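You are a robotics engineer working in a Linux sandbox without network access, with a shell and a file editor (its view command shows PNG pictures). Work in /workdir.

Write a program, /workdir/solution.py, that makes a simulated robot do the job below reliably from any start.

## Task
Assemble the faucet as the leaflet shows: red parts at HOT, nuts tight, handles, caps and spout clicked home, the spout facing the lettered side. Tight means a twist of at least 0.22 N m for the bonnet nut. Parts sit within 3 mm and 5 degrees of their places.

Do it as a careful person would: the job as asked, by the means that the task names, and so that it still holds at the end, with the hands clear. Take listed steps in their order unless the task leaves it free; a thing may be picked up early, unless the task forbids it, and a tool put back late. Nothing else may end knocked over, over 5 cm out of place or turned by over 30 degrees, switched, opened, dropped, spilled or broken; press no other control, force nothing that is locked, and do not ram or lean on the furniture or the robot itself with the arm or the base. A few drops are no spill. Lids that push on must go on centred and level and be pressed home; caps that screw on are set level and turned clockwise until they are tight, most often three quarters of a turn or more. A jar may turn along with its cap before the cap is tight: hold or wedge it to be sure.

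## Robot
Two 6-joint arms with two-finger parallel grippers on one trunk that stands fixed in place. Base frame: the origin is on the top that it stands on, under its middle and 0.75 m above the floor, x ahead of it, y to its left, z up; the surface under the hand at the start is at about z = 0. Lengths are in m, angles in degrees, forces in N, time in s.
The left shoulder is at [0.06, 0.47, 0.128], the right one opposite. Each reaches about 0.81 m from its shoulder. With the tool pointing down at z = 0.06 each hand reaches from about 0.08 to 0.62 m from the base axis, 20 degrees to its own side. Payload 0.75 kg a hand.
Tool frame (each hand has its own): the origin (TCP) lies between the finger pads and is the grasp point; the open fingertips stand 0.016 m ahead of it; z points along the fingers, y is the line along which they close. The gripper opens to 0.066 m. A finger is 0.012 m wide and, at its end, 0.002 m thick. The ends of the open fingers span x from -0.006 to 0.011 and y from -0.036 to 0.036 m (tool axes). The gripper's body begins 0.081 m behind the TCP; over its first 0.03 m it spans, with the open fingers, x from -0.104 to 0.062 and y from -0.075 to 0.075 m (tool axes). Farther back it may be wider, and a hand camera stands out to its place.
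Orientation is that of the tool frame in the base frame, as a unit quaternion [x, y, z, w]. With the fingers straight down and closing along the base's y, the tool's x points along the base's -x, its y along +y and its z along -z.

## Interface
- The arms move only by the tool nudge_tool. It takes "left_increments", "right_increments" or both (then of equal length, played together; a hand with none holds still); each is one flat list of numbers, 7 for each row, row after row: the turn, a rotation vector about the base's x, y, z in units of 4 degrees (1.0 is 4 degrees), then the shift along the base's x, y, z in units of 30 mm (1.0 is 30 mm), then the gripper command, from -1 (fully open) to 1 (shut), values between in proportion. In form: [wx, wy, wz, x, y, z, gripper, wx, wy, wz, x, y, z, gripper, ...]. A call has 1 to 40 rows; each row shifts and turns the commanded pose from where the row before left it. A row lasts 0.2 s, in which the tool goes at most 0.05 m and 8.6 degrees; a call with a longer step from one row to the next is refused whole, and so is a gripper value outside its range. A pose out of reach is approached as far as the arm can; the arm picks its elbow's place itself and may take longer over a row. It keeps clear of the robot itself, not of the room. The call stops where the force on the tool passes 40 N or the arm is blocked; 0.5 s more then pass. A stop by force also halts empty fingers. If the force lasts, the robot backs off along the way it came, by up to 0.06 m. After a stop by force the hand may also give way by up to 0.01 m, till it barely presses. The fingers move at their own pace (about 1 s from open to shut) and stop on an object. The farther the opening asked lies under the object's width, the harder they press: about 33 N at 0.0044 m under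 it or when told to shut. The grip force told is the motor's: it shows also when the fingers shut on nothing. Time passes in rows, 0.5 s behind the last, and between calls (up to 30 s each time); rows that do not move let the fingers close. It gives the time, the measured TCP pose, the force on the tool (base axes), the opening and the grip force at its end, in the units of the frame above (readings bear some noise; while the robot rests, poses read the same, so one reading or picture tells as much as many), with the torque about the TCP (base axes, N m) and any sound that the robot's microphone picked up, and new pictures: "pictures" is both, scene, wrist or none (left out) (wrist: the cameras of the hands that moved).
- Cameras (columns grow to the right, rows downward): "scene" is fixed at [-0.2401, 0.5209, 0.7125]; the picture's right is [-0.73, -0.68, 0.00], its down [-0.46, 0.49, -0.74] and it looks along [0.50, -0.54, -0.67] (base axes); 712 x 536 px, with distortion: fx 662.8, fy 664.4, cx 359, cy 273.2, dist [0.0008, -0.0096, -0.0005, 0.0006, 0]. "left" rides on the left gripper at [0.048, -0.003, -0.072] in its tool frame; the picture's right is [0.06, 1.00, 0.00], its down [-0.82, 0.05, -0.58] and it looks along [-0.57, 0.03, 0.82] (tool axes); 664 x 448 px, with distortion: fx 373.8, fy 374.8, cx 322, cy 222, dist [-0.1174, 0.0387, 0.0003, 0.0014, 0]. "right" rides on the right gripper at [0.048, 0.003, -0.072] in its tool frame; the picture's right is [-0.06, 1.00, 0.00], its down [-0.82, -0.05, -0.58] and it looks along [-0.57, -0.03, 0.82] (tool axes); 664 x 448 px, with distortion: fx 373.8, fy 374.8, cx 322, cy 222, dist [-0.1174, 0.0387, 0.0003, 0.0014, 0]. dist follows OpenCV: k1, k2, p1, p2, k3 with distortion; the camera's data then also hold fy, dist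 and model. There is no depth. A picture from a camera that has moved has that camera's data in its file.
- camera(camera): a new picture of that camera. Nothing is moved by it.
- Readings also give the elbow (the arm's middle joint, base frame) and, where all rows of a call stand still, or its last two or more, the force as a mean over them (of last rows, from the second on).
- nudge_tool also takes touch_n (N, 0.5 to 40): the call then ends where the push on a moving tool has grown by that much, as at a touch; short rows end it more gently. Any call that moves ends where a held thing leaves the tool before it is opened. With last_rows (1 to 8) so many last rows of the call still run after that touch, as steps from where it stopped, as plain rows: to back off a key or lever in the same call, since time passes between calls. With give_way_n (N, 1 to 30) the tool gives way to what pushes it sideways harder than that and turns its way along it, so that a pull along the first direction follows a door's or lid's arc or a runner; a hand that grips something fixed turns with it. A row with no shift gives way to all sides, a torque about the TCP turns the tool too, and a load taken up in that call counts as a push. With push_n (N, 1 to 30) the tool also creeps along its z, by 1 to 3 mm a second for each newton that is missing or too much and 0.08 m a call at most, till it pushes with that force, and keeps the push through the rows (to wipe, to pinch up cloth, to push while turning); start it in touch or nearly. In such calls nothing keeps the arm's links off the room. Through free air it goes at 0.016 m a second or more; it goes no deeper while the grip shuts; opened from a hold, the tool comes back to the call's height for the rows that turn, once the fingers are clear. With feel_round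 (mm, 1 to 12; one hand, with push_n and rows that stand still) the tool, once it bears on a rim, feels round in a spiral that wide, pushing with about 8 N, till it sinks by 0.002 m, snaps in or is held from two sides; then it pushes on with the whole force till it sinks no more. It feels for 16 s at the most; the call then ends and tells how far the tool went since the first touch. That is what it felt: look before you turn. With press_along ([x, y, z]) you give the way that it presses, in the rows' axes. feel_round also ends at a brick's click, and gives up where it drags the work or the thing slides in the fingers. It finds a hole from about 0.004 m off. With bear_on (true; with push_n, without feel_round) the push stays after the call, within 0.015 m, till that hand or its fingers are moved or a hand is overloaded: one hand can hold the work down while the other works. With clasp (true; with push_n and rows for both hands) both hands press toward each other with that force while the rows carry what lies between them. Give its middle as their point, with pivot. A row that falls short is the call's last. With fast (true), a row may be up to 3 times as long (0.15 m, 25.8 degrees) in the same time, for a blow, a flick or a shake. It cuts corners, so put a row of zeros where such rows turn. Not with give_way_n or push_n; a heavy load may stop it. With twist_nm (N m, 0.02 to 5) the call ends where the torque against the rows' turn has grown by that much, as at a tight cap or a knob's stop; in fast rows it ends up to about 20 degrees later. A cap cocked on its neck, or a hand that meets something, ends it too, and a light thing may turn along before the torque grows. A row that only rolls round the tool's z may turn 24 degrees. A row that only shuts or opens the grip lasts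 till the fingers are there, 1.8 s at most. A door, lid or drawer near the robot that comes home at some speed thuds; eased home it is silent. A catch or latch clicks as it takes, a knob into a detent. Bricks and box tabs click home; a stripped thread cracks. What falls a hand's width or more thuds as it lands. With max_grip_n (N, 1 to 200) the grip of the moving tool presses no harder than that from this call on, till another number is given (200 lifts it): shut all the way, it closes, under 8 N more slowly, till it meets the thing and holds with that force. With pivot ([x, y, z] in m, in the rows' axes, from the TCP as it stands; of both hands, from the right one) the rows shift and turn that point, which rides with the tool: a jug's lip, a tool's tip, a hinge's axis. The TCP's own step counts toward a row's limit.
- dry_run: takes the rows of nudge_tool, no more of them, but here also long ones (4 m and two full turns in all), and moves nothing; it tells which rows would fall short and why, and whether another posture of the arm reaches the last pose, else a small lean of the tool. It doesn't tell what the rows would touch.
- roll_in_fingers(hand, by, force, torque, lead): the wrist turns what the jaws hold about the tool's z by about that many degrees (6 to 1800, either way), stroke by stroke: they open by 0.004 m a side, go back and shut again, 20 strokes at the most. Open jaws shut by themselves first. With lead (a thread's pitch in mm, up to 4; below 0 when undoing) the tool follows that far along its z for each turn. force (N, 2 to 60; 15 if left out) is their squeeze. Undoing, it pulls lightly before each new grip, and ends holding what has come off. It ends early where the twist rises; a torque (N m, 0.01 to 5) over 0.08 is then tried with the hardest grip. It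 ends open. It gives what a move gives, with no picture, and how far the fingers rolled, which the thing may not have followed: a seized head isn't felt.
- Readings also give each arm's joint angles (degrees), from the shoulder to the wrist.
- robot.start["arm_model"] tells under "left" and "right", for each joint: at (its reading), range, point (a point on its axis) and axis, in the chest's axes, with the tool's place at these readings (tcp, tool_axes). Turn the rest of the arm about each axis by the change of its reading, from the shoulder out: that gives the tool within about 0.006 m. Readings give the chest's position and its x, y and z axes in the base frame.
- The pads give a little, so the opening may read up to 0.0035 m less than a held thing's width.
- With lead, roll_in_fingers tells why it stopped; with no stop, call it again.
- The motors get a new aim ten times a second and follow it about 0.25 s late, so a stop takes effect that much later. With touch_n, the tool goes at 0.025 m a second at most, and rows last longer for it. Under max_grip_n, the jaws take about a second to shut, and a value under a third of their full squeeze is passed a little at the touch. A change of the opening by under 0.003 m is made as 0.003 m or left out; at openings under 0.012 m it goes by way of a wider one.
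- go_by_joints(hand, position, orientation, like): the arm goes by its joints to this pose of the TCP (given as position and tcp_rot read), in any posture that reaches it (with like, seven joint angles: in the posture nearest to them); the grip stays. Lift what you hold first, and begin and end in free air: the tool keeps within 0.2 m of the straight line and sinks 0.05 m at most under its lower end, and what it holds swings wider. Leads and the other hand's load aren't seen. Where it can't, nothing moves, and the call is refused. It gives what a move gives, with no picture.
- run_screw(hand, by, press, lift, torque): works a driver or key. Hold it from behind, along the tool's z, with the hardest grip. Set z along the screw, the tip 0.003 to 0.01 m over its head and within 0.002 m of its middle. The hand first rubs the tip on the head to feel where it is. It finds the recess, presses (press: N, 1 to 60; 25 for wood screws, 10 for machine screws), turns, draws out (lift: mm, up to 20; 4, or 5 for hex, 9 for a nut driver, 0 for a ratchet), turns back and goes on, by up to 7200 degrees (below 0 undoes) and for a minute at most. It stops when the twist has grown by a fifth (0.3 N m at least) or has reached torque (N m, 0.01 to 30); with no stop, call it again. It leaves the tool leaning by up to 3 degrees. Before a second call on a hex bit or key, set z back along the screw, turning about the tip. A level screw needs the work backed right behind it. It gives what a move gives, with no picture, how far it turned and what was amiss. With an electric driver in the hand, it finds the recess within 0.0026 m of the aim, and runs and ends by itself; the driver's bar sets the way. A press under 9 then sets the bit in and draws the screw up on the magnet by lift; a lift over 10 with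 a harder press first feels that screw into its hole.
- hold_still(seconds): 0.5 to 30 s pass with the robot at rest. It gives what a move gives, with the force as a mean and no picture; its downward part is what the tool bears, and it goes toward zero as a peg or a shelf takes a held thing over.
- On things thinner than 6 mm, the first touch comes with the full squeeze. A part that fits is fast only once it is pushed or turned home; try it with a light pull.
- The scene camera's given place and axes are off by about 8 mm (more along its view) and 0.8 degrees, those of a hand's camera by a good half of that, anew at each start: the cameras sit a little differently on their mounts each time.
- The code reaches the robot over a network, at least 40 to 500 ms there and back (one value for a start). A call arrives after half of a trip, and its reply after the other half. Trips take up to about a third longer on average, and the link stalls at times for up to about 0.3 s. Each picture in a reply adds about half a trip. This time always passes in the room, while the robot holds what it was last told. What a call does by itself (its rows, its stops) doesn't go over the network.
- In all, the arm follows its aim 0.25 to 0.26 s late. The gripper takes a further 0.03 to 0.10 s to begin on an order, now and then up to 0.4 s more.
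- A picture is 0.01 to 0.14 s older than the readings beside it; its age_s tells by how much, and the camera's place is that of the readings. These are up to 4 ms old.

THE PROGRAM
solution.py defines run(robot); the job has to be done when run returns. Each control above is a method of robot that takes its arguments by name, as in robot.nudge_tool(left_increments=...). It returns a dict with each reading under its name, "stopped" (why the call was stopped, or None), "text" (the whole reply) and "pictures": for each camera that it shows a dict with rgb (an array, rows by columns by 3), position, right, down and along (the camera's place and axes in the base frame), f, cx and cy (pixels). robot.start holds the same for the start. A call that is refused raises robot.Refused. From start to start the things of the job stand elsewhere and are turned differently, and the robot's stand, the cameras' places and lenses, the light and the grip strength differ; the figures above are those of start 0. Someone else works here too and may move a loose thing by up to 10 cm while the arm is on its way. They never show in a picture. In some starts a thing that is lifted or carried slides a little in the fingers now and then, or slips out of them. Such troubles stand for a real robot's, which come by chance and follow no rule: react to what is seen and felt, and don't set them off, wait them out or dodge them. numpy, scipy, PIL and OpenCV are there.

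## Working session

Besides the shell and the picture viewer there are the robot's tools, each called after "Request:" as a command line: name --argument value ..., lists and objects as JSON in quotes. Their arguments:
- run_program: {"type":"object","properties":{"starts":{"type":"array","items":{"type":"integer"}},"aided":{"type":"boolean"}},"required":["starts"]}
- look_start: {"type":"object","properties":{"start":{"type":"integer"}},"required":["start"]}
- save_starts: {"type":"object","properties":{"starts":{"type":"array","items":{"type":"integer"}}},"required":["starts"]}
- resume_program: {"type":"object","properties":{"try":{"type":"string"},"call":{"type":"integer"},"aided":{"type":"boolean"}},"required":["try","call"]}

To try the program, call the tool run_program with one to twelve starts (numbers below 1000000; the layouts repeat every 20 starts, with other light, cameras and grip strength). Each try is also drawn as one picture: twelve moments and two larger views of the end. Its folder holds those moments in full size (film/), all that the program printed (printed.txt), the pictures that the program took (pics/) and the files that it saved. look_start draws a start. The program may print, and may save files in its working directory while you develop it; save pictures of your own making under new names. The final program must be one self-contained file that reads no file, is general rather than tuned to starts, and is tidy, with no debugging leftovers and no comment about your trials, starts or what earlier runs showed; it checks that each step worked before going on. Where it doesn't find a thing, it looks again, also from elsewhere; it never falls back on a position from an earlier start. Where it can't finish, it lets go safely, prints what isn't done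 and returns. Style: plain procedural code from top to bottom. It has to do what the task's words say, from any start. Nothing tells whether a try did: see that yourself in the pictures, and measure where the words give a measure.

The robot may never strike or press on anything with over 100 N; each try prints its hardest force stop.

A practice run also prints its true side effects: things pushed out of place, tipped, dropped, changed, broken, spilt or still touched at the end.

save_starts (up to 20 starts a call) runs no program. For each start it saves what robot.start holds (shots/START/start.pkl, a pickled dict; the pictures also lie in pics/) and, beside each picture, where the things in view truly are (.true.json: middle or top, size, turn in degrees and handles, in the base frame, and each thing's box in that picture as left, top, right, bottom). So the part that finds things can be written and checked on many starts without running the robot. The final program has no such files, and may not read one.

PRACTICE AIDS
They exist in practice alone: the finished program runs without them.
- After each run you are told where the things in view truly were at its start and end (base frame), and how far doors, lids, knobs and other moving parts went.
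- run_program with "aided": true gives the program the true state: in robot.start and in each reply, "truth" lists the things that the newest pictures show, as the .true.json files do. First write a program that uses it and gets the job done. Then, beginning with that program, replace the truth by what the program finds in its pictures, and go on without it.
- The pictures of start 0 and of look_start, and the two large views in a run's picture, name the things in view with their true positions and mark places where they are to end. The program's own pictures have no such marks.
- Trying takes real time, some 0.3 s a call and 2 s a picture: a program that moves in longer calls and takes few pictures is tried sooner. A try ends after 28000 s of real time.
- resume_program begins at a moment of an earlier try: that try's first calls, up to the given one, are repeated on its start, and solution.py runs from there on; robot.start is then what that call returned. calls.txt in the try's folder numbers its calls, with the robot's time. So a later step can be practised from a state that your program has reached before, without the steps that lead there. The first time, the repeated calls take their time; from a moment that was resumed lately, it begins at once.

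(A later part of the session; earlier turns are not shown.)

```bash
cd /workdir && cat src/55_calib.py src/60_find.py src/65_plan.py
```

```text
# ---------------------------------------------------------------- getting to know the robot and the table

def calibrate():
    """Find the body and work out each arm's joint offsets and camera mount from views of it."""
    for hand in HANDS:
        park(hand)
    for hand in HANDS:
        calibrate_fingers(look(hand))
        for x, y in ((0.25, 0.07), (0.33, 0.07), (0.18, 0.07), (0.25, 0.2), (0.35, 0.2)):
            T = view_pose(hand, np.array([x, y * SIDE[hand], 0.04]), 0, 0, 0.29, 14)
            if posture(hand, T) is not None:
                travel(hand, T)
                if calibrate_body(look(hand)):
                    break
        else:
            raise Trouble("the %s camera does not find the faucet body" % hand)
        S.scenery = [solid(S.body @ pose([x, y, 0.1]), half) for x, y, half in (
            (0, 0.4, [0.4, 0.2, 0.1]), (0, -0.4, [0.4, 0.2, 0.1]), (0.38, 0, [0.2, 0.4, 0.17]))]
        for yaw, pitch, distance in ((-60, -15, 0.21), (-35, 15, 0.18), (35, 15, 0.18), (60, -15, 0.21), (-140, 0, 0.2)):
            for along, lean in ((0.07, 0), (0.1, 0), (0.1, 10), (0.1, -10)):
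                T = view_pose(hand, apply(S.body, [-0.01, along * SIDE[hand], 0.05]), yaw * SIDE[hand], pitch + lean, distance)
                if free_posture(hand, T, obstacles(hand), 0.01) is not None:
                    travel(hand, T)
                    calibrate_body(look(hand))
                    break
        park(hand)
    refine_calibration()


def begin(robot):
    S.robot = robot
    S.arm = {hand: load_arm(robot.start, hand) for hand in HANDS}
    S.calibration, S.body, S.body_seen = [], pose([0.3, 0, 0]), False
    S.shapes, S.last_seen, S.phantoms, S.spoilt, S.attempt = build_shapes(), None, [], [], []
    S.parts, S.scenery = [], [solid(pose([0.5, 0, 0.1]), [0.4, 0.7, 0.1])]
    take_readings(robot.start)


# ---------------------------------------------------------------- finding things on the table

BOARD = np.array([0.13, 0.12, 0.004])  # half sizes of a parts board
HOLDER = np.array([0.0895, 0.072, 0.0])  # where the spout stands on the trim board
MIDDLE = {"valve": 18, "nut": 8, "bell": 17, "sleeve": 12, "handle": 13, "cap": 6, "spout": 26}  # mm up each part's axis
USUAL = {"valve": 0.57, "nut": 0.68, "bell": 0.42, "sleeve": 0.45, "handle": 0.38, "cap": 0.72, "spout": 0.35}  # score of a true fit
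SURE = {"valve": 0.35, "nut": 0.4, "bell": 0.35, "sleeve": 0.35, "handle": 0.3, "cap": 0.4, "spout": 0.3}  # least share of edges from near by
KIT = ([(kind, colour) for kind in ("valve", "cap") for colour in ("red", "blue")]
       + 2 * [("nut", None), ("bell", None), ("handle", None)] + [("sleeve", None), ("spout", None)])
COMPASS = [(np.cos(a), np.sin(a)) for a in np.arange(16) * np.pi / 8]
LEAFLET = (0.21, 0.277, 17.0)  # half width, length up its face, lean


def square_grid(reach, step):
    ticks = np.arange(-reach, reach + step / 2, step)
    return np.array([[x, y, 0.0] for x in ticks for y in ticks])


def scan(views, outline, poses, offsets, gap):
    """Slide an outline, in each of its poses, over the views; gives (score, pose) pairs, the best first."""
    results = []
    for T in poses:
        total, count, size = np.zeros(len(offsets)), np.zeros(len(offsets)), 1
        for view in views:
            edges = carried(T, outline(apply(inverse(T), view.camera[:3, 3])))
            pixels, step = project(view, edges[:, None, :3] + offsets), gap * edge_pixels(view, edges)[1][:, None]
            across, along = (sample(view.lab, pixels + d) - sample(view.lab, pixels - d) for d in (step, step[..., ::-1] * [-1, 1]))
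            colour, seen, size = edges[:, None, 9:], in_sight(view, pixels), len(edges)
            strength = np.where(colour.any(2), (across * colour).sum(2), np.linalg.norm(across, axis=2))
            total += (np.clip((strength - np.linalg.norm(along, axis=2)) / 8, 0, 1) * seen).sum(0)
            count += seen.sum(0)
        score = total / (count + 0.3 * size)
        results.append((score.max(), shifted(T, offsets[score.argmax()])))
    return sorted(results, key=lambda result: -result[0])


def find_outline(views, edges, guess, reach):
    """The pose of a large thing that stands within reach of the guess, and how well it fits."""
    for turn, reach, step, gap in ((24, reach, 0.008, 5), (4, 0.012, 0.002, 2)):
        poses = [guess @ pose([0, 0, 0], spin(UP, yaw)) for yaw in np.linspace(-turn, turn, 13)]
        score, guess = scan(views, lambda eye: edges, poses, square_grid(reach, step), gap)[0]
    return score, guess


def find_scenery(views):
    """Place the two boards, the spout's holder and the leaflet."""
    x, y, z = BOARD
    corners = np.array([[x, y, 2 * z], [-x, y, 2 * z], [-x, -y, 2 * z], [x, -y, 2 * z]])
    rim = np.concatenate([line_edge(a, b, 12, unit((a + b) * [1, 1, 0]), (0, 0, 0.7))
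                          for a, b in zip(corners, np.roll(corners, -1, 0))])
    boards = [find_outline([view for view in views if view.hand == hand], rim,
                           S.body @ pose([0.02, 0.3 * SIDE[hand], 0]), 0.1) for hand in HANDS]
    half, length, lean = LEAFLET
    face = pose([0, 0, 0], spin([0, 1, 0], lean))
    rim = [line_edge((0, -half, 0), (0, half, 0), 24, (0, 0, -1), (-0.4, 0, 0.6))]
    rim += [line_edge((0, side * half, 0), (0, side * half, 0.15), 12, (0, side, 0), (-0.4, 0, 0.6)) for side in (1, -1)]
    leaflet = find_outline(views, carried(face, np.concatenate(rim)), S.body @ pose([0.2, 0.02, 0]), 0.14)
    S.boards = np.array([solid(T @ pose(z * UP), BOARD) for _, T in boards])
    S.holder = boards[1][1] @ pose(HOLDER)
    S.scenery = [solid(S.holder @ pose(0.015 * UP), [0.023, 0.023, 0.015]),
                 solid(leaflet[1] @ face @ pose([0.145, 0, length / 2]), [0.15, half + 0.003, length / 2 + 0.02])]
    return min(score for score, _ in boards + [leaflet])


def oddness(view):
    """How far each pixel stands out from its surroundings: as red, as blue, and in any way."""
    packed = np.clip(view.lab * [2, 1, 1] + [0, 128, 128], 0, 255).astype(np.uint8)
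    around = (cv2.medianBlur(packed, 81) - np.float32([0, 128, 128])) / np.float32([2, 1, 1])
    a, b = view.lab[..., 1], view.lab[..., 2]
    maps = np.dstack([(a - 0.5 * np.abs(b) - 10) / 12, (-b - 6) / 10, (np.linalg.norm(view.lab - around, axis=2) - 6) / 14])
    return cv2.GaussianBlur(np.clip(maps, 0, 1).astype(np.float32), (0, 0), 2.0)


def open_views(views, point, solids):
    """The views in which a point shows with nothing large in front of it, the nearest first."""
    views = [view for view in views if in_sight(view, project(view, point + square_grid(0.008, 0.016))).all()
             and gaps(solids, np.c_[np.linspace(point, view.camera[:3, 3], 40)[3:], np.zeros(37)]).min() > 0]
    views.sort(key=lambda view: np.linalg.norm(view.camera[:3, 3] - point))
    return [view for view in views if view.hand == views[0].hand][:4]


def candidates(views, solids):
    """Places on the table that stand out in the views, each with its colour, the strongest first."""
    x, y = np.mgrid[0.02:0.66:0.004, -0.68:0.68:0.004]
    across, along, _ = np.abs(apply(inverse(S.body), np.dstack([x, y, 0 * x]))).transpose(2, 0, 1)
    points = np.dstack([x, y, 0.018 + ((across < BLOCK[0]) & (along < BLOCK[1])) * np.where(across < 0.03, PLATE, BLOCK[2])])
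    total, count = np.zeros(x.shape + (3,)), np.zeros(x.shape)
    for view in views:
        pixels = project(view, points)
        distance = np.linalg.norm(points - view.camera[:3, 3], axis=2)
        ahead = (points - view.camera[:3, 3]) @ view.camera[:3, 2] > 0.6 * distance
        weight = in_sight(view, pixels) * ahead * (0.35 / np.maximum(distance, 0.3)) ** 4
        view.odd = oddness(view)
        total += sample(view.odd, pixels) * weight[..., None]
        count += weight
    free = gaps(solids, np.c_[points.reshape(-1, 3), np.zeros(x.size)]).reshape(x.shape) > 0.004
    free &= np.hypot(x - S.arm["left"].points[1, 0], np.abs(y) - S.arm["left"].points[1, 1]) < 0.68
    found = []
    for k, (colour, blur) in enumerate((("red", 1.2), ("blue", 1.2), (None, 3.0))):
        level = cv2.GaussianBlur(total[..., k] / (count + 0.2) * free, (0, 0), blur)
        peaks = (level == cv2.dilate(level, np.ones((11, 11)))) & (level > 0.12)
        found += sorted(((level[i, j], colour, points[i, j]) for i, j in np.argwhere(peaks)), key=lambda c: -c[0])[:30]
    return found


def hull_points(kind, T):
    return np.concatenate([apply(T @ piece.pose, [[r * c, r * s, z] for r, z in piece.rz for c, s in COMPASS])
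                           for piece in S.shapes[kind]])


def lowest(kind, T):
    return hull_points(kind, T)[:, 2].min()


def board_gap(points):
    """Level distance of points from the nearest board, below zero over one."""
    return gaps(S.boards * ([1] * 14 + [99, 1]), np.c_[points, np.zeros(len(points))])


def grounded(part):
    """The part's pose, with a small gap to the table or a board put down to the camera."""
    points = hull_points(part.kind, part.pose)
    gap = (points[:, 2] - 2 * BOARD[2] * (board_gap(points) < -0.002)).min()
    return shifted(part.pose, -gap * UP) if gap < 0.009 else part.pose


def attitudes(kind, upright):
    """The ways in which a part may rest: upright, or else leaning, lying and upside down."""
    if kind == "spout":
        return [spin(UP, yaw) @ spin([1, 0, 0], roll) for yaw in range(0, 360, 10) for roll in (88, -88)]
    rolls = [spin(UP, yaw) for yaw in (range(0, 90, 15 if upright else 30) if kind == "handle" else [0])]
    tilts = [(0, 1)] if upright else [(20, 8), (40, 12), (90, 18), (160, 8), (180, 1)]
    return [spin(UP, yaw) @ spin([0, 1, 0], tilt) @ roll
            for tilt, count in tilts for yaw in np.arange(count) * 360 / count for roll in rolls]


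def middle(part):
    return apply(part.pose, MIDDLE[part.kind] * MM * UP)


def overlap(view, part):
    """How much the part's place stands out and how plain its surroundings are, from 0 to 1."""
    edges = part_edges(part.kind, part.colour, apply(inverse(part.pose), view.camera[:3, 3]))
    if part.colour:
        edges = edges[(edges[:, 9:] == TINT[part.colour]).all(1)]
    hull = [cv2.convexHull(np.clip(project(view, apply(part.pose, edges[:, :3])), -2000, 2000).astype(np.int32))]
    inside = cv2.fillPoly(np.zeros_like(view.covered), hull, 1)
    around = cv2.polylines(inside.copy(), hull, True, 1, 30) - inside
    odd, free = view.odd[..., ("red", "blue", None).index(part.colour)], view.covered == 0
    inner, outer = ((odd * mask)[free].sum() / (mask[free].sum() + 1.0) for mask in (inside, around))
    return np.sqrt(inner) * (1 - outer)


def resting(kind, point, upright):
    """Poses in which a part rests on the table with its middle over the point."""
    poses = [pose(point - R[:, 2] * MIDDLE[kind] * MM, R) for R in attitudes(kind, upright)]
    return [shifted(T, (point[2] - 0.014 - lowest(kind, T)) * UP) for T in poses]


def best_fit(kind, colour, poses, views, reaches):
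    """The best of the fits from these poses; standing level and the right way up count as more likely."""
    fits = []
    for T in poses:
        part = new_part(kind, T, colour)
        part.share = fit_part(part, views, reaches, [0.01, 0.01, 0.004, 0.25, 0.25, 0.25])
        fits.append(part)
        axis = part.pose[:3, 2]
        if abs(axis[2]) > 0.75 and kind != "spout":
            centre, R = middle(part), swing(axis, np.sign(axis[2]) * UP) @ part.pose[:3, :3]
            level = new_part(kind, pose(centre - R[:, 2] * MIDDLE[kind] * MM, R), colour)
            level.share = fit_part(level, views, reaches[-3:], [0.01, 0.01, 0.004, 1e-3, 1e-3, 0.25])
            level.evidence += 0.12 * abs(level.evidence)
            fits.append(level)
    return max(fits, key=lambda part: part.evidence * (0.7 if part.pose[2, 2] < -0.5 and kind == "sleeve" else 1))


def try_part(kind, colour, poses, views, reach):
    """The best fit of this kind of part within reach of any of the poses, with its score."""
    ranked = scan(views, lambda eye: part_edges(kind, colour, eye)[::2], poses, square_grid(reach, 0.003), 2)
    starts = ranked[:2 + min(len(poses) // 12, 3)] + [fit for fit in ranked if abs(fit[1][2, 2]) > 0.99][:2 * bool(colour)]
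    part = best_fit(kind, colour, [T for _, T in starts], views, (6, 4, 3, 3, 2))
    part.score = part.share * min(part.tried / 70, 1) * np.mean([overlap(view, part) for view in views]) / USUAL[kind]
    part.score *= 0.55 ** sum(other.kind == kind and np.linalg.norm(middle(other) - middle(part)) < 0.02 for other in S.phantoms)
    return part


def likelihood(part):
    """A fit's score, lowered where a part would seldom be found that way."""
    astray = board_gap([middle(part)])[0] > 0.03
    return part.score * (0.85 if astray else 1) * (0.85 if part.pose[2, 2] < 0.9 else 1)


def taken(point):
    """Whether a known part is at this point."""
    return any(gaps(np.array(part_solids(part)), np.array([[*point, 0.0]]))[0] < 0.006 for part in S.parts)


def missing():
    """Kind and colour of each part whose place is not known."""
    kit = list(KIT)
    for part in S.parts:
        kit.remove((part.kind, part.colour))
    return kit


def find_parts(views):
    """Add the missing parts that show in the views to the known ones."""
    solids, fits = obstacles(without=[part for part in S.parts if part.boss is None]), []
    places = [(colour, point, open_views(views, point, solids)) for _, colour, point in candidates(views, solids)]
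    if ("spout", None) in missing():
        poses = [S.holder @ pose(0.009 * UP, spin(UP, yaw) @ spin([0, 1, 0], 2)) for yaw in range(0, 360, 6)]
        fits.append(try_part("spout", None, poses, [view for view in views if view.hand == "right"][-8:], 0.003))
    for colours, ways, least in ((("red", "blue"), (True, False), 0.6), ((None,), (True,), 0.65), ((None,), (False,), 0.55)):
        for colour, point, seen in [place for place in places if place[0] in colours and place[2] and not taken(place[1])][:20]:
            for kind, own in sorted(set(missing()), key=str):
                if own == colour and (kind, ways) != ("spout", (True,)):
                    poses = [T for upright in ways for T in resting(kind, point, upright)]
                    fits.append(try_part(kind, colour, poses, seen, 0.027 if kind in ("bell", "spout") else 0.015))
        for part in sorted(fits, key=likelihood, reverse=True):
            if part.score > least and (part.kind, part.colour) in missing() and not taken(middle(part)):
                S.parts.append(part)
    return fits  #dev


# ---------------------------------------------------------------- planning how to take a part and where to put it

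PINCH = np.array([2.0, 0.0, 11.0]) * MM  # the point between the fingertips that meets the part's axis
HOLD = {"valve": (29.5, 13.4), "nut": (8.0, 37.4), "bell": (13.0, 47.0), "sleeve": (12.0, 40.4),
        "handle": (20.0, 20.4), "cap": (7.0, 20.5), "spout": (125.0, 16.0)}  # mm up the axis where it is held, its width there
SEAT = {"valve": 56.0, "nut": 65.0, "bell": 56.5, "sleeve": 56.5, "handle": 96.0, "cap": 118.5, "spout": 60.0}  # mm, of the foot
LEAN = {"valve": 30, "nut": 20, "bell": 30, "sleeve": 30, "handle": 20, "cap": 25, "spout": 56}  # of the tool at mounting
TIPPED = {"valve": 10, "nut": 15, "bell": 10, "sleeve": 10, "handle": 5, "cap": 15, "spout": 0}  # degrees from which it still settles
REGRASP = 7.0  # the cost of putting a part down and taking it again


def turns(kind):
    """The turns about its axis that leave a part looking the same."""
    step = {"handle": 90, "spout": 360}.get(kind, 15)
    return np.array([pose([0, 0, 0], spin(UP, yaw)) for yaw in range(0, 360, step)])


def grasps(kind):
    """Tool poses in the part's frame; the grasps of one row hold it in the same way."""
    height = HOLD[kind][0]
    holds = [(height + 2 * (kind == "cap") * np.cos(np.radians(pitch)), 45 * (kind == "handle"), pitch) for pitch in range(-180, 180, 5)]
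    if kind == "spout":
        holds = [(z, yaw, pitch) for z in (height, 117) for yaw in (0, 180) for pitch in range(-20, 21, 5)]
        holds += [(z, yaw, pitch) for z in (70, 105) for yaw in range(0, 360, 15) for pitch in range(-90, 91, 10)]
    tools = np.array([pose(z * MM * UP, facing(yaw, pitch)) @ pose(-PINCH) for z, yaw, pitch in holds])
    return turns(kind)[None] @ tools[:, None]


def standoff(kind):
    """How far the hand keeps off before a grasp, and lifts after it."""
    return 0.033 if kind == "spout" else 0.05


def opening_for(kind):
    return min(OPEN, (HOLD[kind][1] + 20) * MM)


def strain(hand, poses):
    """How awkward each tool pose is for the arm; infinite where it cannot take it."""
    q, possible, elbow, wrist = postures(hand, poses)
    shoulder = S.arm[hand].points[1]
    tilt = np.degrees(np.arccos(np.clip(-poses[:, 2, 2], -1, 1)))
    cost = (np.maximum(np.linalg.norm(wrist - shoulder, axis=1) - 0.47, 0) / 0.04) ** 2 + (tilt / 25) ** 2
    cost += (q[:, 3] / 1.2) ** 2 + (np.maximum(0.7 - q[:, 4], 0) / 0.2) ** 2 + (q[:, 5] / 2.4) ** 4
    cost += np.maximum(2 - np.minimum(q - LIMITS[:, 0], LIMITS[:, 1] - q).min(1) / 0.04, 0) ** 2
    return np.where(possible & (tilt < 57) & (SIDE[hand] * (elbow[:, 1] - shoulder[1]) < ELBOW_OUT), cost, np.inf), elbow, wrist


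def grasp_costs(hand, part, T, tools):
    """The cost of each tool pose for taking or leaving the part when it is at T, with the ways there and away."""
    flat = tools.reshape(-1, 4, 4)
    stops = [flat, flat @ pose(-standoff(part.kind) * UP), pose(standoff(part.kind) * UP) @ flat]
    cost = np.mean([strain(hand, poses)[0] for poses in stops], 0)
    for other, failed in S.spoilt:
        apart = (flat - failed)[:, :3] / [0.4, 0.4, 0.4, 0.03]
        cost += 4 * (other == hand) * np.exp(-(apart ** 2).sum((1, 2)))
    live = np.isfinite(cost)
    solids = obstacles(without=[part])
    if part.kind == "spout":
        line = apply(T, spout_line())
        solids = np.r_[solids, [rod(a, b, 9 * MM) for a, b in zip(line[2:], line[3:])], part_solids(new_part("spout", T))[:1]]
    solids = solids[[gaps(one[None], np.array([[*T[:3, 3], 0.0]]))[0] < 0.3 for one in solids]]
    own = hand_balls(opening_for(part.kind))
    own[-len(PALM_BALLS):, 3] += 0.005
    for poses in stops * bool(live.any()):
        elbow, wrist = strain(hand, poses[live])[1:]
        centres = np.concatenate([own[:, :3] @ poses[live, :3, :3].transpose(0, 2, 1) + poses[live, None, :3, 3],
                                  (0.7 * wrist + 0.3 * elbow)[:, None]], 1)
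        balls = np.c_[centres.reshape(-1, 3), np.tile([*own[:, 3], 0.05], len(centres))]
        room = gaps(solids, balls).reshape(len(centres), -1).min(1)
        floor = np.minimum(gaps(S.boards, balls), balls[:, 2] - balls[:, 3]).reshape(len(centres), -1).min(1)
        cost[live] += (np.maximum(0.012 - room, 0) / 0.006) ** 2 + (np.maximum(0.003 - floor, 0) / 0.002) ** 2
        cost[live] += np.where((room < 0.002) | (floor < -0.001), np.inf, 0)
    return cost.reshape(tools.shape[:-2])


def seat_pose(kind, boss):
    """Where a part belongs; the spout's arc points to the lettered side."""
    return S.body @ pose(BOSS[boss] * [1, 1, 0] + SEAT[kind] * MM * UP, spin(UP, 180))


def spots(part, count):
    """Level, free places that both arms reach, the best first and well apart."""
    x, y = np.mgrid[0.12:0.48:0.012, -0.36:0.36:0.012]
    points = np.c_[x.ravel(), y.ravel(), np.zeros(x.size)]
    foot = STACKS[part.kind][0][0] * MM + 0.008
    room = gaps(obstacles(without=[part]), np.c_[points + 0.02 * UP, np.full(x.size, foot)])
    edge = board_gap(points)
    points[:, 2] = 2 * BOARD[2] * (edge < 0)
    leans = np.array([pose(0.04 * UP, facing(yaw, pitch)) for yaw in range(-90, 91, 45) for pitch in (-25, -12, 0, 12, 25)])
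    tools = (np.array([pose(point) for point in points])[:, None] @ leans).reshape(-1, 4, 4)
    costs = [np.minimum(strain(hand, tools)[0].reshape(len(points), -1).min(1), 15) for hand in HANDS]
    cost = sum(costs) + (np.maximum(0.05 - room, 0) / 0.02) ** 2
    chosen = []
    for k in np.argsort(cost):
        if room[k] > 0.006 and abs(edge[k]) > foot and all(np.linalg.norm(points[k] - other) > 0.033 for other in chosen):
            chosen.append(points[k])
    return chosen[:count]


def roomy_spots(part, count):
    """Level places with room all round, where the part can lie and be taken from any side."""
    x, y = np.mgrid[0.15:0.45:0.02, -0.5:0.5:0.02]
    points = np.c_[x.ravel(), y.ravel(), np.zeros(x.size)]
    room = gaps(obstacles(without=[part]), np.c_[points + 0.02 * UP, np.zeros(x.size)])
    edge = board_gap(points)
    points[:, 2] = 2 * BOARD[2] * (edge < 0)
    span = np.hypot(points[:, 0] - 0.06, np.abs(points[:, 1]) - 0.47)
    cost = np.abs(span - 0.38) - 2 * np.minimum(room, 0.1) + 0.3 * np.linalg.norm(points - middle(part), axis=1)
    chosen = []
    for k in np.argsort(cost):
        if room[k] > 0.04 and abs(edge[k]) > 0.035 and all(np.linalg.norm(points[k] - other) > 0.06 for other in chosen):
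            chosen.append(points[k])
    return chosen[:count]


def lying(part):
    """Poses in which the part could be laid on its side."""
    poses = []
    for point in roomy_spots(part, 3):
        for yaw in range(0, 360, 45):
            R = spin(UP, yaw) @ spin([1, 0, 0], 90)
            T = pose(point - R[:, 2] * MIDDLE[part.kind] * MM, R)
            poses.append(shifted(T, (point[2] - lowest(part.kind, T)) * UP))
    return poses


def rests(part):
    """Poses in which the part could be put down on the way; the spout stands only in its boss."""
    toppled = part.pose[2, 2] < 0.7
    if part.kind == "spout":
        poses = [seat_pose("spout", "middle") @ pose([0, 0, 0], spin(UP, yaw)) for yaw in range(0, 360, 20)]
    else:
        poses = [pose(point, spin(UP, yaw)) for point in spots(part, 12) + roomy_spots(part, 3 * toppled)
                 for yaw in ((0, 30, 60) if part.kind == "handle" else (0,))]
    if part.pose[2, 2] < -0.7:
        poses += [pose(point + STACKS[part.kind][-1][2] * MM * UP, facing(0)) for point in roomy_spots(part, 3)]
    return poses + (lying(part) if toppled else [])


def tippings(kind):
    """The tilts at which a part may be let go on the table, each with its cost."""
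    return [(tilt, (tilt / 7) ** 2) for tilt in range(-TIPPED[kind], TIPPED[kind] + 1, 5)]


def plan(part, boss):
    """The next move for a part: the hand, its grasp in the part's frame and where to put it (None: on the boss)."""
    tools = grasps(part.kind)
    upright = -tools[:, 0, 2, 2] > np.cos(np.radians(LEAN[part.kind] + 0.1))

    def costs(T):
        return np.array([grasp_costs(hand, part, T, T @ tools) for hand in HANDS])

    first, last = costs(grounded(part)), np.where(upright, 2 * costs(seat_pose(part.kind, boss)).min(2), np.inf)
    stops = [] if (first.min(2) + last).min() < last.min() + REGRASP else rests(part)
    taking = np.array([costs(T).min(2) for T in stops] + [last])
    leaving = np.min([np.roll(taking, tilt // 5, 2) + cost for tilt, cost in tippings(part.kind)], 0)
    leaving[-1], ahead = last, np.r_[np.full(len(stops), np.inf), 0.0]
    for _ in range(3):
        ahead[:-1] = REGRASP + ((taking[:-1, None] + leaving[None]).min((2, 3)) + ahead).min(1)
    total = first.min(2) + leaving + ahead[:, None, None]
    stop, k, row = np.unravel_index(total.argmin(), total.shape)
    if not np.isfinite(total.min()):
        return None
    return SimpleNamespace(hand=HANDS[k], grasp=tools[row, first[k, row].argmin()], stop=(stops + [None])[stop], cost=total.min())
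```

```bash
cd /workdir && cat src/70_grasp.py src/75_mount.py
```

```text
# ---------------------------------------------------------------- taking parts and putting them down

def backed(T, distance):
    """Tool pose T drawn back along the fingers."""
    return T @ pose(-distance * UP)


def tool_yaw(T):
    return heading(np.cross(T[:3, 1], UP))


def other_hand(hand):
    return HANDS[1 - HANDS.index(hand)]


def name_of(part):
    return " ".join(filter(None, (part.colour, part.kind)))


def forget(part):
    """Strike a part from the known ones, so that it is looked for again."""
    S.parts = [other for other in S.parts if other is not part]
    S.last_seen = middle(part)


def alike(kind, T, model):
    """Of the poses in which the part looks as it does at T, the one turned most like the model."""
    if kind in ("handle", "spout"):
        return max(T @ turns(kind), key=lambda other: other[:3, 0] @ model[:3, 0])
    return pose(T[:3, 3], swing(model[:3, 2], T[:3, 2]) @ model[:3, :3])


def refit(part, views):
    """Correct a loose part's pose from fresh views, or strike it from the known ones if it is not there."""
    poses = [part.pose]
    if part.kind == "cap":
        poses.append(part.pose @ pose(2 * MIDDLE["cap"] * MM * UP, spin([1, 0, 0], 180)))
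    if part.kind == "spout" or abs(part.pose[2, 2]) < 0.7:
        poses += [pose(middle(part), spin(UP, yaw)) @ pose(-middle(part)) @ part.pose for yaw in (-12, -8, -4, 4, 8, 12)]
    ranked = scan(views, lambda eye: part_edges(part.kind, part.colour, eye), poses, square_grid(0.012, 0.002), 4)
    found = best_fit(part.kind, part.colour, [T for _, T in ranked[:3]], views, (14, 9, 6, 4, 3, 3))
    say("refit", name_of(part), round(found.share, 2), dpose(part.pose, found.pose), "tilt", round(angle(found.pose[:3, 2], UP)), pose_truth(found))  #dev
    for view in views: shot("refit", view, [outline(view, part.kind, part.colour, found.pose)])  #dev
    if found.share < SURE[part.kind]:
        forget(part)
        S.phantoms.append(part)
        raise Trouble("the %s is not where it was" % name_of(part))
    part.pose = alike(part.kind, found.pose, part.pose)


def see_held(hand, view):
    """Measure how the held part sits in the fingers; it may have slid along the pads."""
    arm = S.arm[hand]
    inner = SimpleNamespace(**vars(view))
    inner.camera = camera_mount(hand)
    kind, colour = arm.held.kind, arm.held.colour
    hinge = pose(apply(arm.first_grip, MIDDLE[kind] * MM * UP) if kind != "spout" else PINCH)
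    firm = new_part(kind, arm.first_grip, colour)
    firm.share = fit_part(firm, [inner], (12, 8, 5, 3, 3), [2 * MM, 0.3 * MM, 0.7 * MM, 0.02, 0.03, 0.05])
    firm.evidence += 0.2 * abs(firm.evidence) + 6
    poses = [hinge @ pose([0, 0, z], spin([0, 1, 0], tilt)) @ inverse(hinge) @ arm.first_grip
             for z in (-0.003, 0, 0.003, 0.006, 0.009) for tilt in (-36, -24, -12, 0, 12, 24, 36)]
    fits = [firm]
    for _, T in scan([inner], lambda eye: part_edges(kind, colour, eye), poses, np.outer(np.arange(-4, 5), [1.5 * MM, 0, 0]), 4)[:3]:
        fits.append(new_part(kind, T, colour))
        fits[-1].share = fit_part(fits[-1], [inner], (12, 8, 5, 3, 3), [4 * MM, 0.3 * MM, 4 * MM, 0.02, 0.2, 0.1])
    best = max(fits, key=lambda fit: fit.evidence)
    say("held", round(best.share, 2), "firm" if best is firm else "LOOSE", dpose(arm.first_grip, best.pose), [round(f.evidence) for f in fits], ft(hand), held_truth(hand, best.pose))  #dev
    shot("held", view, [outline(view, kind, colour, view.tool @ best.pose)])  #dev
    if abs(arm.width - HOLD[kind][1] * MM) > 0.005 or best.share < 0.6 * SURE[kind]:
        raise Trouble("the %s does not sit right in the fingers" % name_of(arm.held))
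    arm.grip, arm.first_grip = best.pose, arm.first_grip if best is firm else best.pose


def approach(part, move):
    """Bring the open hand before the part and see it from there; whether the planned grasp still suits."""
    hand, T = move.hand, grounded(part) @ move.grasp
    S.attempt = [(hand, T)]
    park(other_hand(hand))
    S.arm[hand].opening = opening_for(part.kind)
    views = [look_at(hand, apply(T, PINCH), tool_yaw(T), 0.2 + 0.08 * (part.kind == "spout"), turns=(70, -70, 45, -45, 100, -100))]
    travel(hand, backed(T, standoff(part.kind)))
    views = [view for view in views if view is not None] + [look(hand)]
    refit(part, views)
    fit_part(part, views[-1:], (5, 3, 3), [3 * MM, 3 * MM, 1 * MM, 1e-3, 1e-3, 0.03 if part.kind == "handle" else 1e-3])
    change = difference(T, part.pose @ move.grasp)
    return np.linalg.norm(change[:3]) < 0.01 and np.linalg.norm(change[3:]) < np.radians(8)


def take(part, move):
    """Close the fingers on the part, lift it and see how it sits."""
    hand, arm = move.hand, S.arm[move.hand]
    T = part.pose @ move.grasp
    glide(hand, backed(T, 0.025))
    settle(hand, backed(T, 0.025), 1.5 * MM, 4 * MM)
    glide(hand, backed(T, 0.002), 0.008)
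    settle(hand, T, 1 * MM, 1 * MM, tries=6)
    say("at grasp", err(hand, T), ft(hand))  #dev
    if np.linalg.norm(tool_pose(hand)[:3, 3] - T[:3, 3]) > 0.004:
        raise Trouble("the fingers do not get round the %s" % name_of(part))
    set_fingers(hand, 0)
    say("shut", err(hand, T), ft(hand))  #dev
    if abs(arm.width - HOLD[part.kind][1] * MM) > 0.005:
        set_fingers(hand, opening_for(part.kind))
        forget(part)
        S.phantoms.append(part)
        raise Trouble("the fingers missed the %s" % name_of(part))
    grip = inverse(tool_pose(hand)) @ part.pose
    R = swing(grip[:3, 2], grip[:3, 2] * [1, 0, 1]) @ grip[:3, :3]
    centre = apply(move.grasp, PINCH)
    arm.grip = arm.first_grip = pose(apply(grip, centre) * [1, 0, 1] - R @ centre, R)
    arm.held, part.hand, part.boss = part, hand, None
    glide(hand, shifted(T, standoff(part.kind) * UP))
    see_held(hand, look(hand))


def draw_back(hand):
    """Draw the hand a little way off: an empty one along its fingers, a laden one upward."""
    T = tool_pose(hand)
    goals = [backed(T, 0.045), shifted(T, 0.045 * UP), backed(T, 0.025), shifted(T, 0.025 * UP)]
    for goal in goals if S.arm[hand].held is None else goals[1::2]:
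        if posture(hand, goal) is not None:
            glide(hand, goal)
            return


def let_go(hand):
    """Open the fingers where they are and draw them back."""
    arm = S.arm[hand]
    part, arm.held = arm.held, None
    part.pose, part.hand = tool_pose(hand) @ arm.grip, None
    relax(hand)
    set_fingers(hand, max(opening_for(part.kind), min(OPEN, arm.width + 0.012)))
    draw_back(hand)


def best_turn(hand, places, tilts=((0, 0.0),)):
    """Of these places, the poses that look like them and their tilts, the one in which the arm best leaves its part."""
    arm = S.arm[hand]
    rocks = np.array([pose(PINCH, spin([0, 1, 0], tilt)) @ pose(-PINCH) for tilt, _ in tilts])
    tools = np.array([(T @ turns(arm.held.kind) @ inverse(arm.grip))[:, None] @ rocks for T in places])
    costs = np.array([grasp_costs(hand, arm.held, T, poses) for T, poses in zip(places, tools)]) + [cost for _, cost in tilts]
    if not np.isfinite(costs.min()):
        raise Trouble("the %s arm cannot place the %s as it holds it" % (hand, name_of(arm.held)))
    S.attempt = [(hand, tools[np.unravel_index(costs.argmin(), costs.shape)])]
    return S.attempt[0][1] @ arm.grip


def set_down(hand, place, margin):
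    """Lower the held part onto the table from this far above its place, and let go."""
    arm = S.arm[hand]
    T = place @ inverse(arm.grip)
    travel(hand, shifted(T, standoff(arm.held.kind) * UP))
    glide(hand, shifted(T, margin * UP))
    settle(hand, shifted(T, margin * UP), 2 * MM, 3 * MM)
    glide(hand, shifted(T, -0.01 * UP), 0.003, contact=True, touch_n=4)
    say("down", err(hand, T), ft(hand))  #dev
    let_go(hand)


def put_down(hand, place):
    """Carry the held part to a place on the table and set it down there."""
    arm = S.arm[hand]
    part, tilts = arm.held, tippings(arm.held.kind)
    travel(hand, shifted(best_turn(hand, [place], tilts) @ inverse(arm.grip), standoff(part.kind) * UP))
    see_held(hand, look(hand))
    set_down(hand, best_turn(hand, [place], tilts), 0.011)
    part.pose = place


# ---------------------------------------------------------------- mounting parts on the body

WAY_IN = {"valve": (20, 20, 13), "nut": (40, 6.6, 3), "bell": (53.5, 3.5, 2), "sleeve": (23.5, 23.5, 17), "handle": (14, 14, 8),
          "cap": (3.5, 3.5, 2.8), "spout": (20, 20, 12)}  # mm over its place: clear of all, at the narrow entry, surely inside
PECKS = ([(0, 0), (1.5, 0), (-1.5, 0), (0, 1.5), (0, -1.5)], [(0, 0), (3, 0), (-3, 0), (0, 0), (1.5, 1.5), (-1.5, -1.5)],
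         [(1.5, -1.5), (-1.5, 1.5), (0, 3), (0, -3), (0, 0)])  # mm ahead and aside at which the entry is felt for
CLICKS = {"handle": 27, "cap": 24, "spout": 30}  # the hardest push, in N, on the parts that click home
TIP = np.array([2.3, 0.0, 16.3]) * MM  # the end of the shut fingers


def hide_held(view):
    """A copy of the view in which what the hand holds counts as covered."""
    arm = S.arm[view.hand]
    view = SimpleNamespace(**vars(view))
    if arm.held is not None:
        eye = apply(inverse(view.tool @ arm.grip), view.camera[:3, 3])
        pixels = project(view, apply(view.tool @ arm.grip, part_edges(arm.held.kind, arm.held.colour, eye)[:, :3]))
        hull = [cv2.convexHull(np.clip(pixels, -2000, 2000).astype(np.int32))]
        view.covered = cv2.polylines(cv2.fillPoly(view.covered.copy(), hull, 255), hull, True, 255, 9)
    return view


def see_body(view):
    """Correct the body's place, which a push or a person may have changed; whether the view shows it."""
    view = hide_held(view)
    guesses = [S.body] + [guess for guess in [label_guess(view)] if guess is not None]
    fits = [fit_body(view, guess, reaches, (0.01, 0.01, 1e-4, 1e-3, 1e-3, 0.05))
            for guess in guesses for reaches in ((4, 3, 3), (20, 14, 9, 5, 3, 3))]
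    match, share, body = max(fits, key=lambda fit: fit[1] * fit[0].tried)
    marks = match_edges(view, carried(body, landmarks(apply(inverse(body), view.camera[:3, 3]))), 3)
    met = (np.abs(misfit(view, marks, marks.points, 1.0)[0]) < 1.5).sum()
    say("body", round(share, 2), match.tried, "marks", met, marks.tried, dpose(S.body, body))  #dev
    if share < 0.35 or met < max(15, 0.45 * marks.tried):
        shot("nobody", view, [body_outline(view)])  #dev
        return False
    for part in S.parts:
        if part.boss is not None:
            part.pose = body @ inverse(S.body) @ part.pose
    S.body = body
    return True


def find_body(hand):
    """Look for the body from higher up."""
    for x, y in ((0, 0.05), (0, -0.03), (0.07, 0.12), (-0.07, 0.12)):
        view = look_at(hand, apply(S.body, [x, y * SIDE[hand], 0.04]), 0, 0.3)
        if view is not None and see_body(view):
            return
    raise Trouble("the faucet body is not to be seen")


def peephole(hand, T, target):
    """T moved level, if there is room, so that the camera sees the target past the held part."""
    ray, way = T[:3, :3] @ spin([0, -1, 0], 8.5)[:, 2], target - (T @ camera_mount(hand))[:3, 3]
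    aside = shifted(T, way - ray * way[2] / ray[2])
    near = np.linalg.norm(aside[:3, 3] - T[:3, 3]) < 0.07
    return aside if near and free_posture(hand, aside, obstacles(hand), 0.003) is not None else T


def hover(hand, place):
    """Hold the part centred over a place, given in the body's frame; gives the tool pose that seats it there."""
    arm = S.arm[hand]
    clear = WAY_IN[arm.held.kind][0] * MM * UP
    for _ in range(4):
        aimed = best_turn(hand, [S.body @ place]) @ inverse(arm.grip)
        place = inverse(S.body) @ aimed @ arm.grip
        travel(hand, peephole(hand, shifted(aimed, clear + 0.018 * UP), (S.body @ place)[:3, 3] + clear))
        view = look(hand)
        see_held(hand, view)
        if not see_body(view):
            find_body(hand)
            travel(hand, shifted(S.body @ place @ inverse(arm.grip), clear + 0.018 * UP))
        shot("hover", view, [body_outline(view), held_outline(view, hand)])  #dev
        T = S.body @ place @ inverse(arm.grip)
        if np.linalg.norm(difference(aimed, T) / [0.008, 0.008, 0.008, 0.1, 0.1, 0.1]) < 1:
            glide(hand, shifted(T, clear + 0.011 * UP), 0.01)
            settle(hand, shifted(T, clear + 0.008 * UP), 1 * MM, 3 * MM, arm.grip[:3, 3])
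            return T
    raise Trouble("the %s cannot be brought over its place" % name_of(arm.held))


def run_up(hand, T, point, entry):
    """The pose from which the shoulder alone swings this point of the tool through its entry, and the tool square at T."""
    arm = S.arm[hand]
    _, joints, axes = forward(hand, arm.q + arm.error[:6])
    lever = np.cross(axes[1], apply(T, point) - joints[1])[2]
    at, over = (pose(joints[1], spin(axes[1], np.degrees(rise / lever))) @ pose(-joints[1]) @ T for rise in (entry, entry + 0.005))
    return shifted(over, (apply(T, point) - apply(at, point)) * [1, 1, 0])


def sink(hand, T, point, inside, hardest):
    """Lower this point of the tool to where T puts it by strides of the shoulder, pressing only below the height `inside`.

    Gives the height left, infinite if the point slid off sideways, and whether it clicked."""
    arm, lead = S.arm[hand], press_lead(hand)
    rest, push, touched = arm.q.copy(), 0.0, None
    miss = apply(tool_pose(hand), point) - apply(T, point)
    for stride in range(1, 40):
        command = rest + push * lead
        command[1] = rest[1] + LAG[1] + 3 * stride * lead[1]
        reply = send(hand, [command])
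        before, miss = miss, apply(tool_pose(hand), point) - apply(T, point)
        held_up = felt(hand) > 4 and before[2] - miss[2] < 0.0012
        say("   sink", round(push), (miss * 1e3).round(1), err(hand, T)[3:], ft(hand))  #dev
        if reply.get("heard") == "snap":
            return miss[2], True
        if miss[2] < inside and felt(hand) > 4:
            push, touched = felt(hand) + 3 * held_up, miss if touched is None else touched
        if touched is not None and np.hypot(*(miss - touched)[:2]) > 0.0035:
            return np.inf, False
        if reply["stopped"] or miss[2] < -0.004 or (held_up and felt(hand) > (hardest if miss[2] < inside else 4.5)):
            break
    return miss[2], False


def seat(hand, place, hardest):
    """Feel the held part onto a place on the body, press it with up to this force and let go."""
    arm = S.arm[hand]
    part, place, highest = arm.held, inverse(S.body) @ place, 0.0
    clear, entry, inside = np.array(WAY_IN[part.kind]) * MM
    for pecks in PECKS:
        T, foot = hover(hand, place), arm.grip[:3, 3]
        if clear > entry and glide(hand, run_up(hand, T, foot, entry), 0.004, contact=True, touch_n=5)["stopped"]:
            pecks = []
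        for peck in pecks:
            aim = shifted(T, spin(UP, tool_yaw(T)) @ [*peck, 0] * MM)
            settle(hand, run_up(hand, aim, foot, entry), 0.5 * MM, 1.5 * MM, foot)
            low = np.clip(highest - entry + inside - 0.001, inside, inside + 0.002)
            height, part.clicked = sink(hand, aim, foot, low, hardest)
            if part.clicked or height < low:
                let_go(hand)
                return
            say("STUCK", peck, round(height * 1e3, 1))  #dev
            relax(hand)
            if height == np.inf:
                break
            highest = max(highest, height)
            glide(hand, shifted(tool_pose(hand), 0.004 * UP))
        glide(hand, shifted(T, (clear + 0.012) * UP), 0.008)
    raise Trouble("the %s does not go onto its place" % name_of(part))


def measure(part):
    """Look at a mounted part from two sides; gives its height over its seat, its lean and its turn."""
    home = seat_pose(part.kind, part.boss)
    target = apply(home, (STACKS[part.kind][-1][2] - 5 if part.kind != "spout" else 110) * MM * UP)
    hand = min(HANDS, key=lambda hand: np.linalg.norm(tool_pose(hand)[:3, 3] - target))
    yaw, distance = tool_yaw(tool_pose(hand)), 0.25 if part.kind == "spout" else 0.17
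    views = [look_at(hand, target, yaw + turn, distance, 10) for turn in (-35, 35)]
    views = [view for view in views if view is not None]
    if not views or not (see_body(views[-1]) or see_body(views[0])):
        raise Trouble("the %s cannot be checked" % name_of(part))
    home, fits = seat_pose(part.kind, part.boss), []
    for height in (0, 3, 6, 10, 15, 20):
        fits.append(new_part(part.kind, pose(home[:3, 3] + height * MM * UP, spin(UP, heading(part.pose[:3, 0]))), part.colour))
        fits[-1].share = fit_part(fits[-1], views, (8, 5, 3, 3), [1.5 * MM, 1.5 * MM, 4 * MM, 0.04, 0.04, 0.15])
    found = max(fits, key=lambda fit: fit.evidence)
    say("measure", name_of(part), round(found.share, 2), dpose(home, alike(part.kind, found.pose, home)), [round(f.evidence) for f in fits], seat_truth(part))  #dev
    for view in views: shot("measure", view, [outline(view, part.kind, part.colour, found.pose)])  #dev
    if found.share < 0.55 * SURE[part.kind] and not part.clicked:
        forget(part)
        raise Trouble("the %s is not on its place" % name_of(part))
    part.pose = alike(part.kind, found.pose, home)
    return part.pose[2, 3] - home[2, 3], angle(part.pose[:3, 2], UP), wrapped(heading(part.pose[:3, 0]) - heading(home[:3, 0]))


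def come_over(part, height, point, pitches, opening):
    """Bring a hand just over a mounted part; gives it and the pose that puts this point of the tool on the axis at this height."""
    for _ in range(3):
        home = seat_pose(part.kind, part.boss)
        tools = np.array([home @ pose(height * MM * UP, facing(yaw, pitch)) @ pose(-point)
                          for yaw in range(0, 360, 15) for pitch in pitches])
        costs = np.array([grasp_costs(hand, part, home, tools) + postures(hand, tools)[0][:, 5] ** 2 for hand in HANDS])
        if not np.isfinite(costs.min()):
            break
        k, turn = np.unravel_index(costs.argmin(), costs.shape)
        hand, grasp = HANDS[k], inverse(S.body) @ tools[turn]
        S.attempt = [(hand, tools[turn])]
        park(other_hand(hand))
        S.arm[hand].opening = opening
        travel(hand, shifted(tools[turn], 0.03 * UP))
        if see_body(look(hand)):
            return hand, S.body @ grasp
        find_body(hand)
    raise Trouble("no hand gets over the %s" % name_of(part))


def roll(part, height, sense):
    """Roll the nut up to a turn and a half; gives how far, and whether it ended at the torque that counts as tight."""
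    hand, T = come_over(part, height + 11, PINCH * [0, 0, 1], [0], 0.056)
    rolled = 0.0
    for _ in range(3):
        glide(hand, backed(T, 0.002), 0.008)
        settle(hand, T, 0.7 * MM, 1.5 * MM)
        reply = S.robot.roll_in_fingers(hand=hand, by=180 * sense, force=20, torque=0.3 if sense > 0 else 0.5, lead=1.5 * sense)
        take_readings(reply)
        say("rolled", reply["fingers rolled"], reply["strokes"], err(hand, T), ft(hand))  #dev
        rolled += abs(reply["fingers rolled"])
        set_fingers(hand, 0.056)
        if reply["stopped"]:
            break
    glide(hand, backed(T, 0.03))
    return rolled, "rose to the torque" in (reply["stopped"] or "")


def tighten(part):
    """Roll the nut down until the twist has twice in a row risen to the torque asked for."""
    rolled, stops = 0.0, 0
    for _ in range(9):
        turned_by, tight = roll(part, max(4.0 - rolled / 240, 0), 1)
        rolled, stops = rolled + turned_by, (stops + 1 if turned_by < 45 else 1) * tight
        if stops == 2:
            return
    raise Trouble("the nut does not come tight")


def press(part):
    """Push a handle or a cap home with the shut fingertips."""
    hand, T = come_over(part, STACKS[part.kind][-1][2], TIP, range(-20, 21, 5), 0.0)
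    glide(hand, shifted(T, 0.014 * UP))
    settle(hand, run_up(hand, T, TIP, 0.005), 0.7 * MM, 2 * MM, TIP)
    part.clicked = sink(hand, T, TIP, 0.008, 30)[1]
    relax(hand)
    glide(hand, shifted(T, 0.04 * UP))
    set_fingers(hand, OPEN)
```

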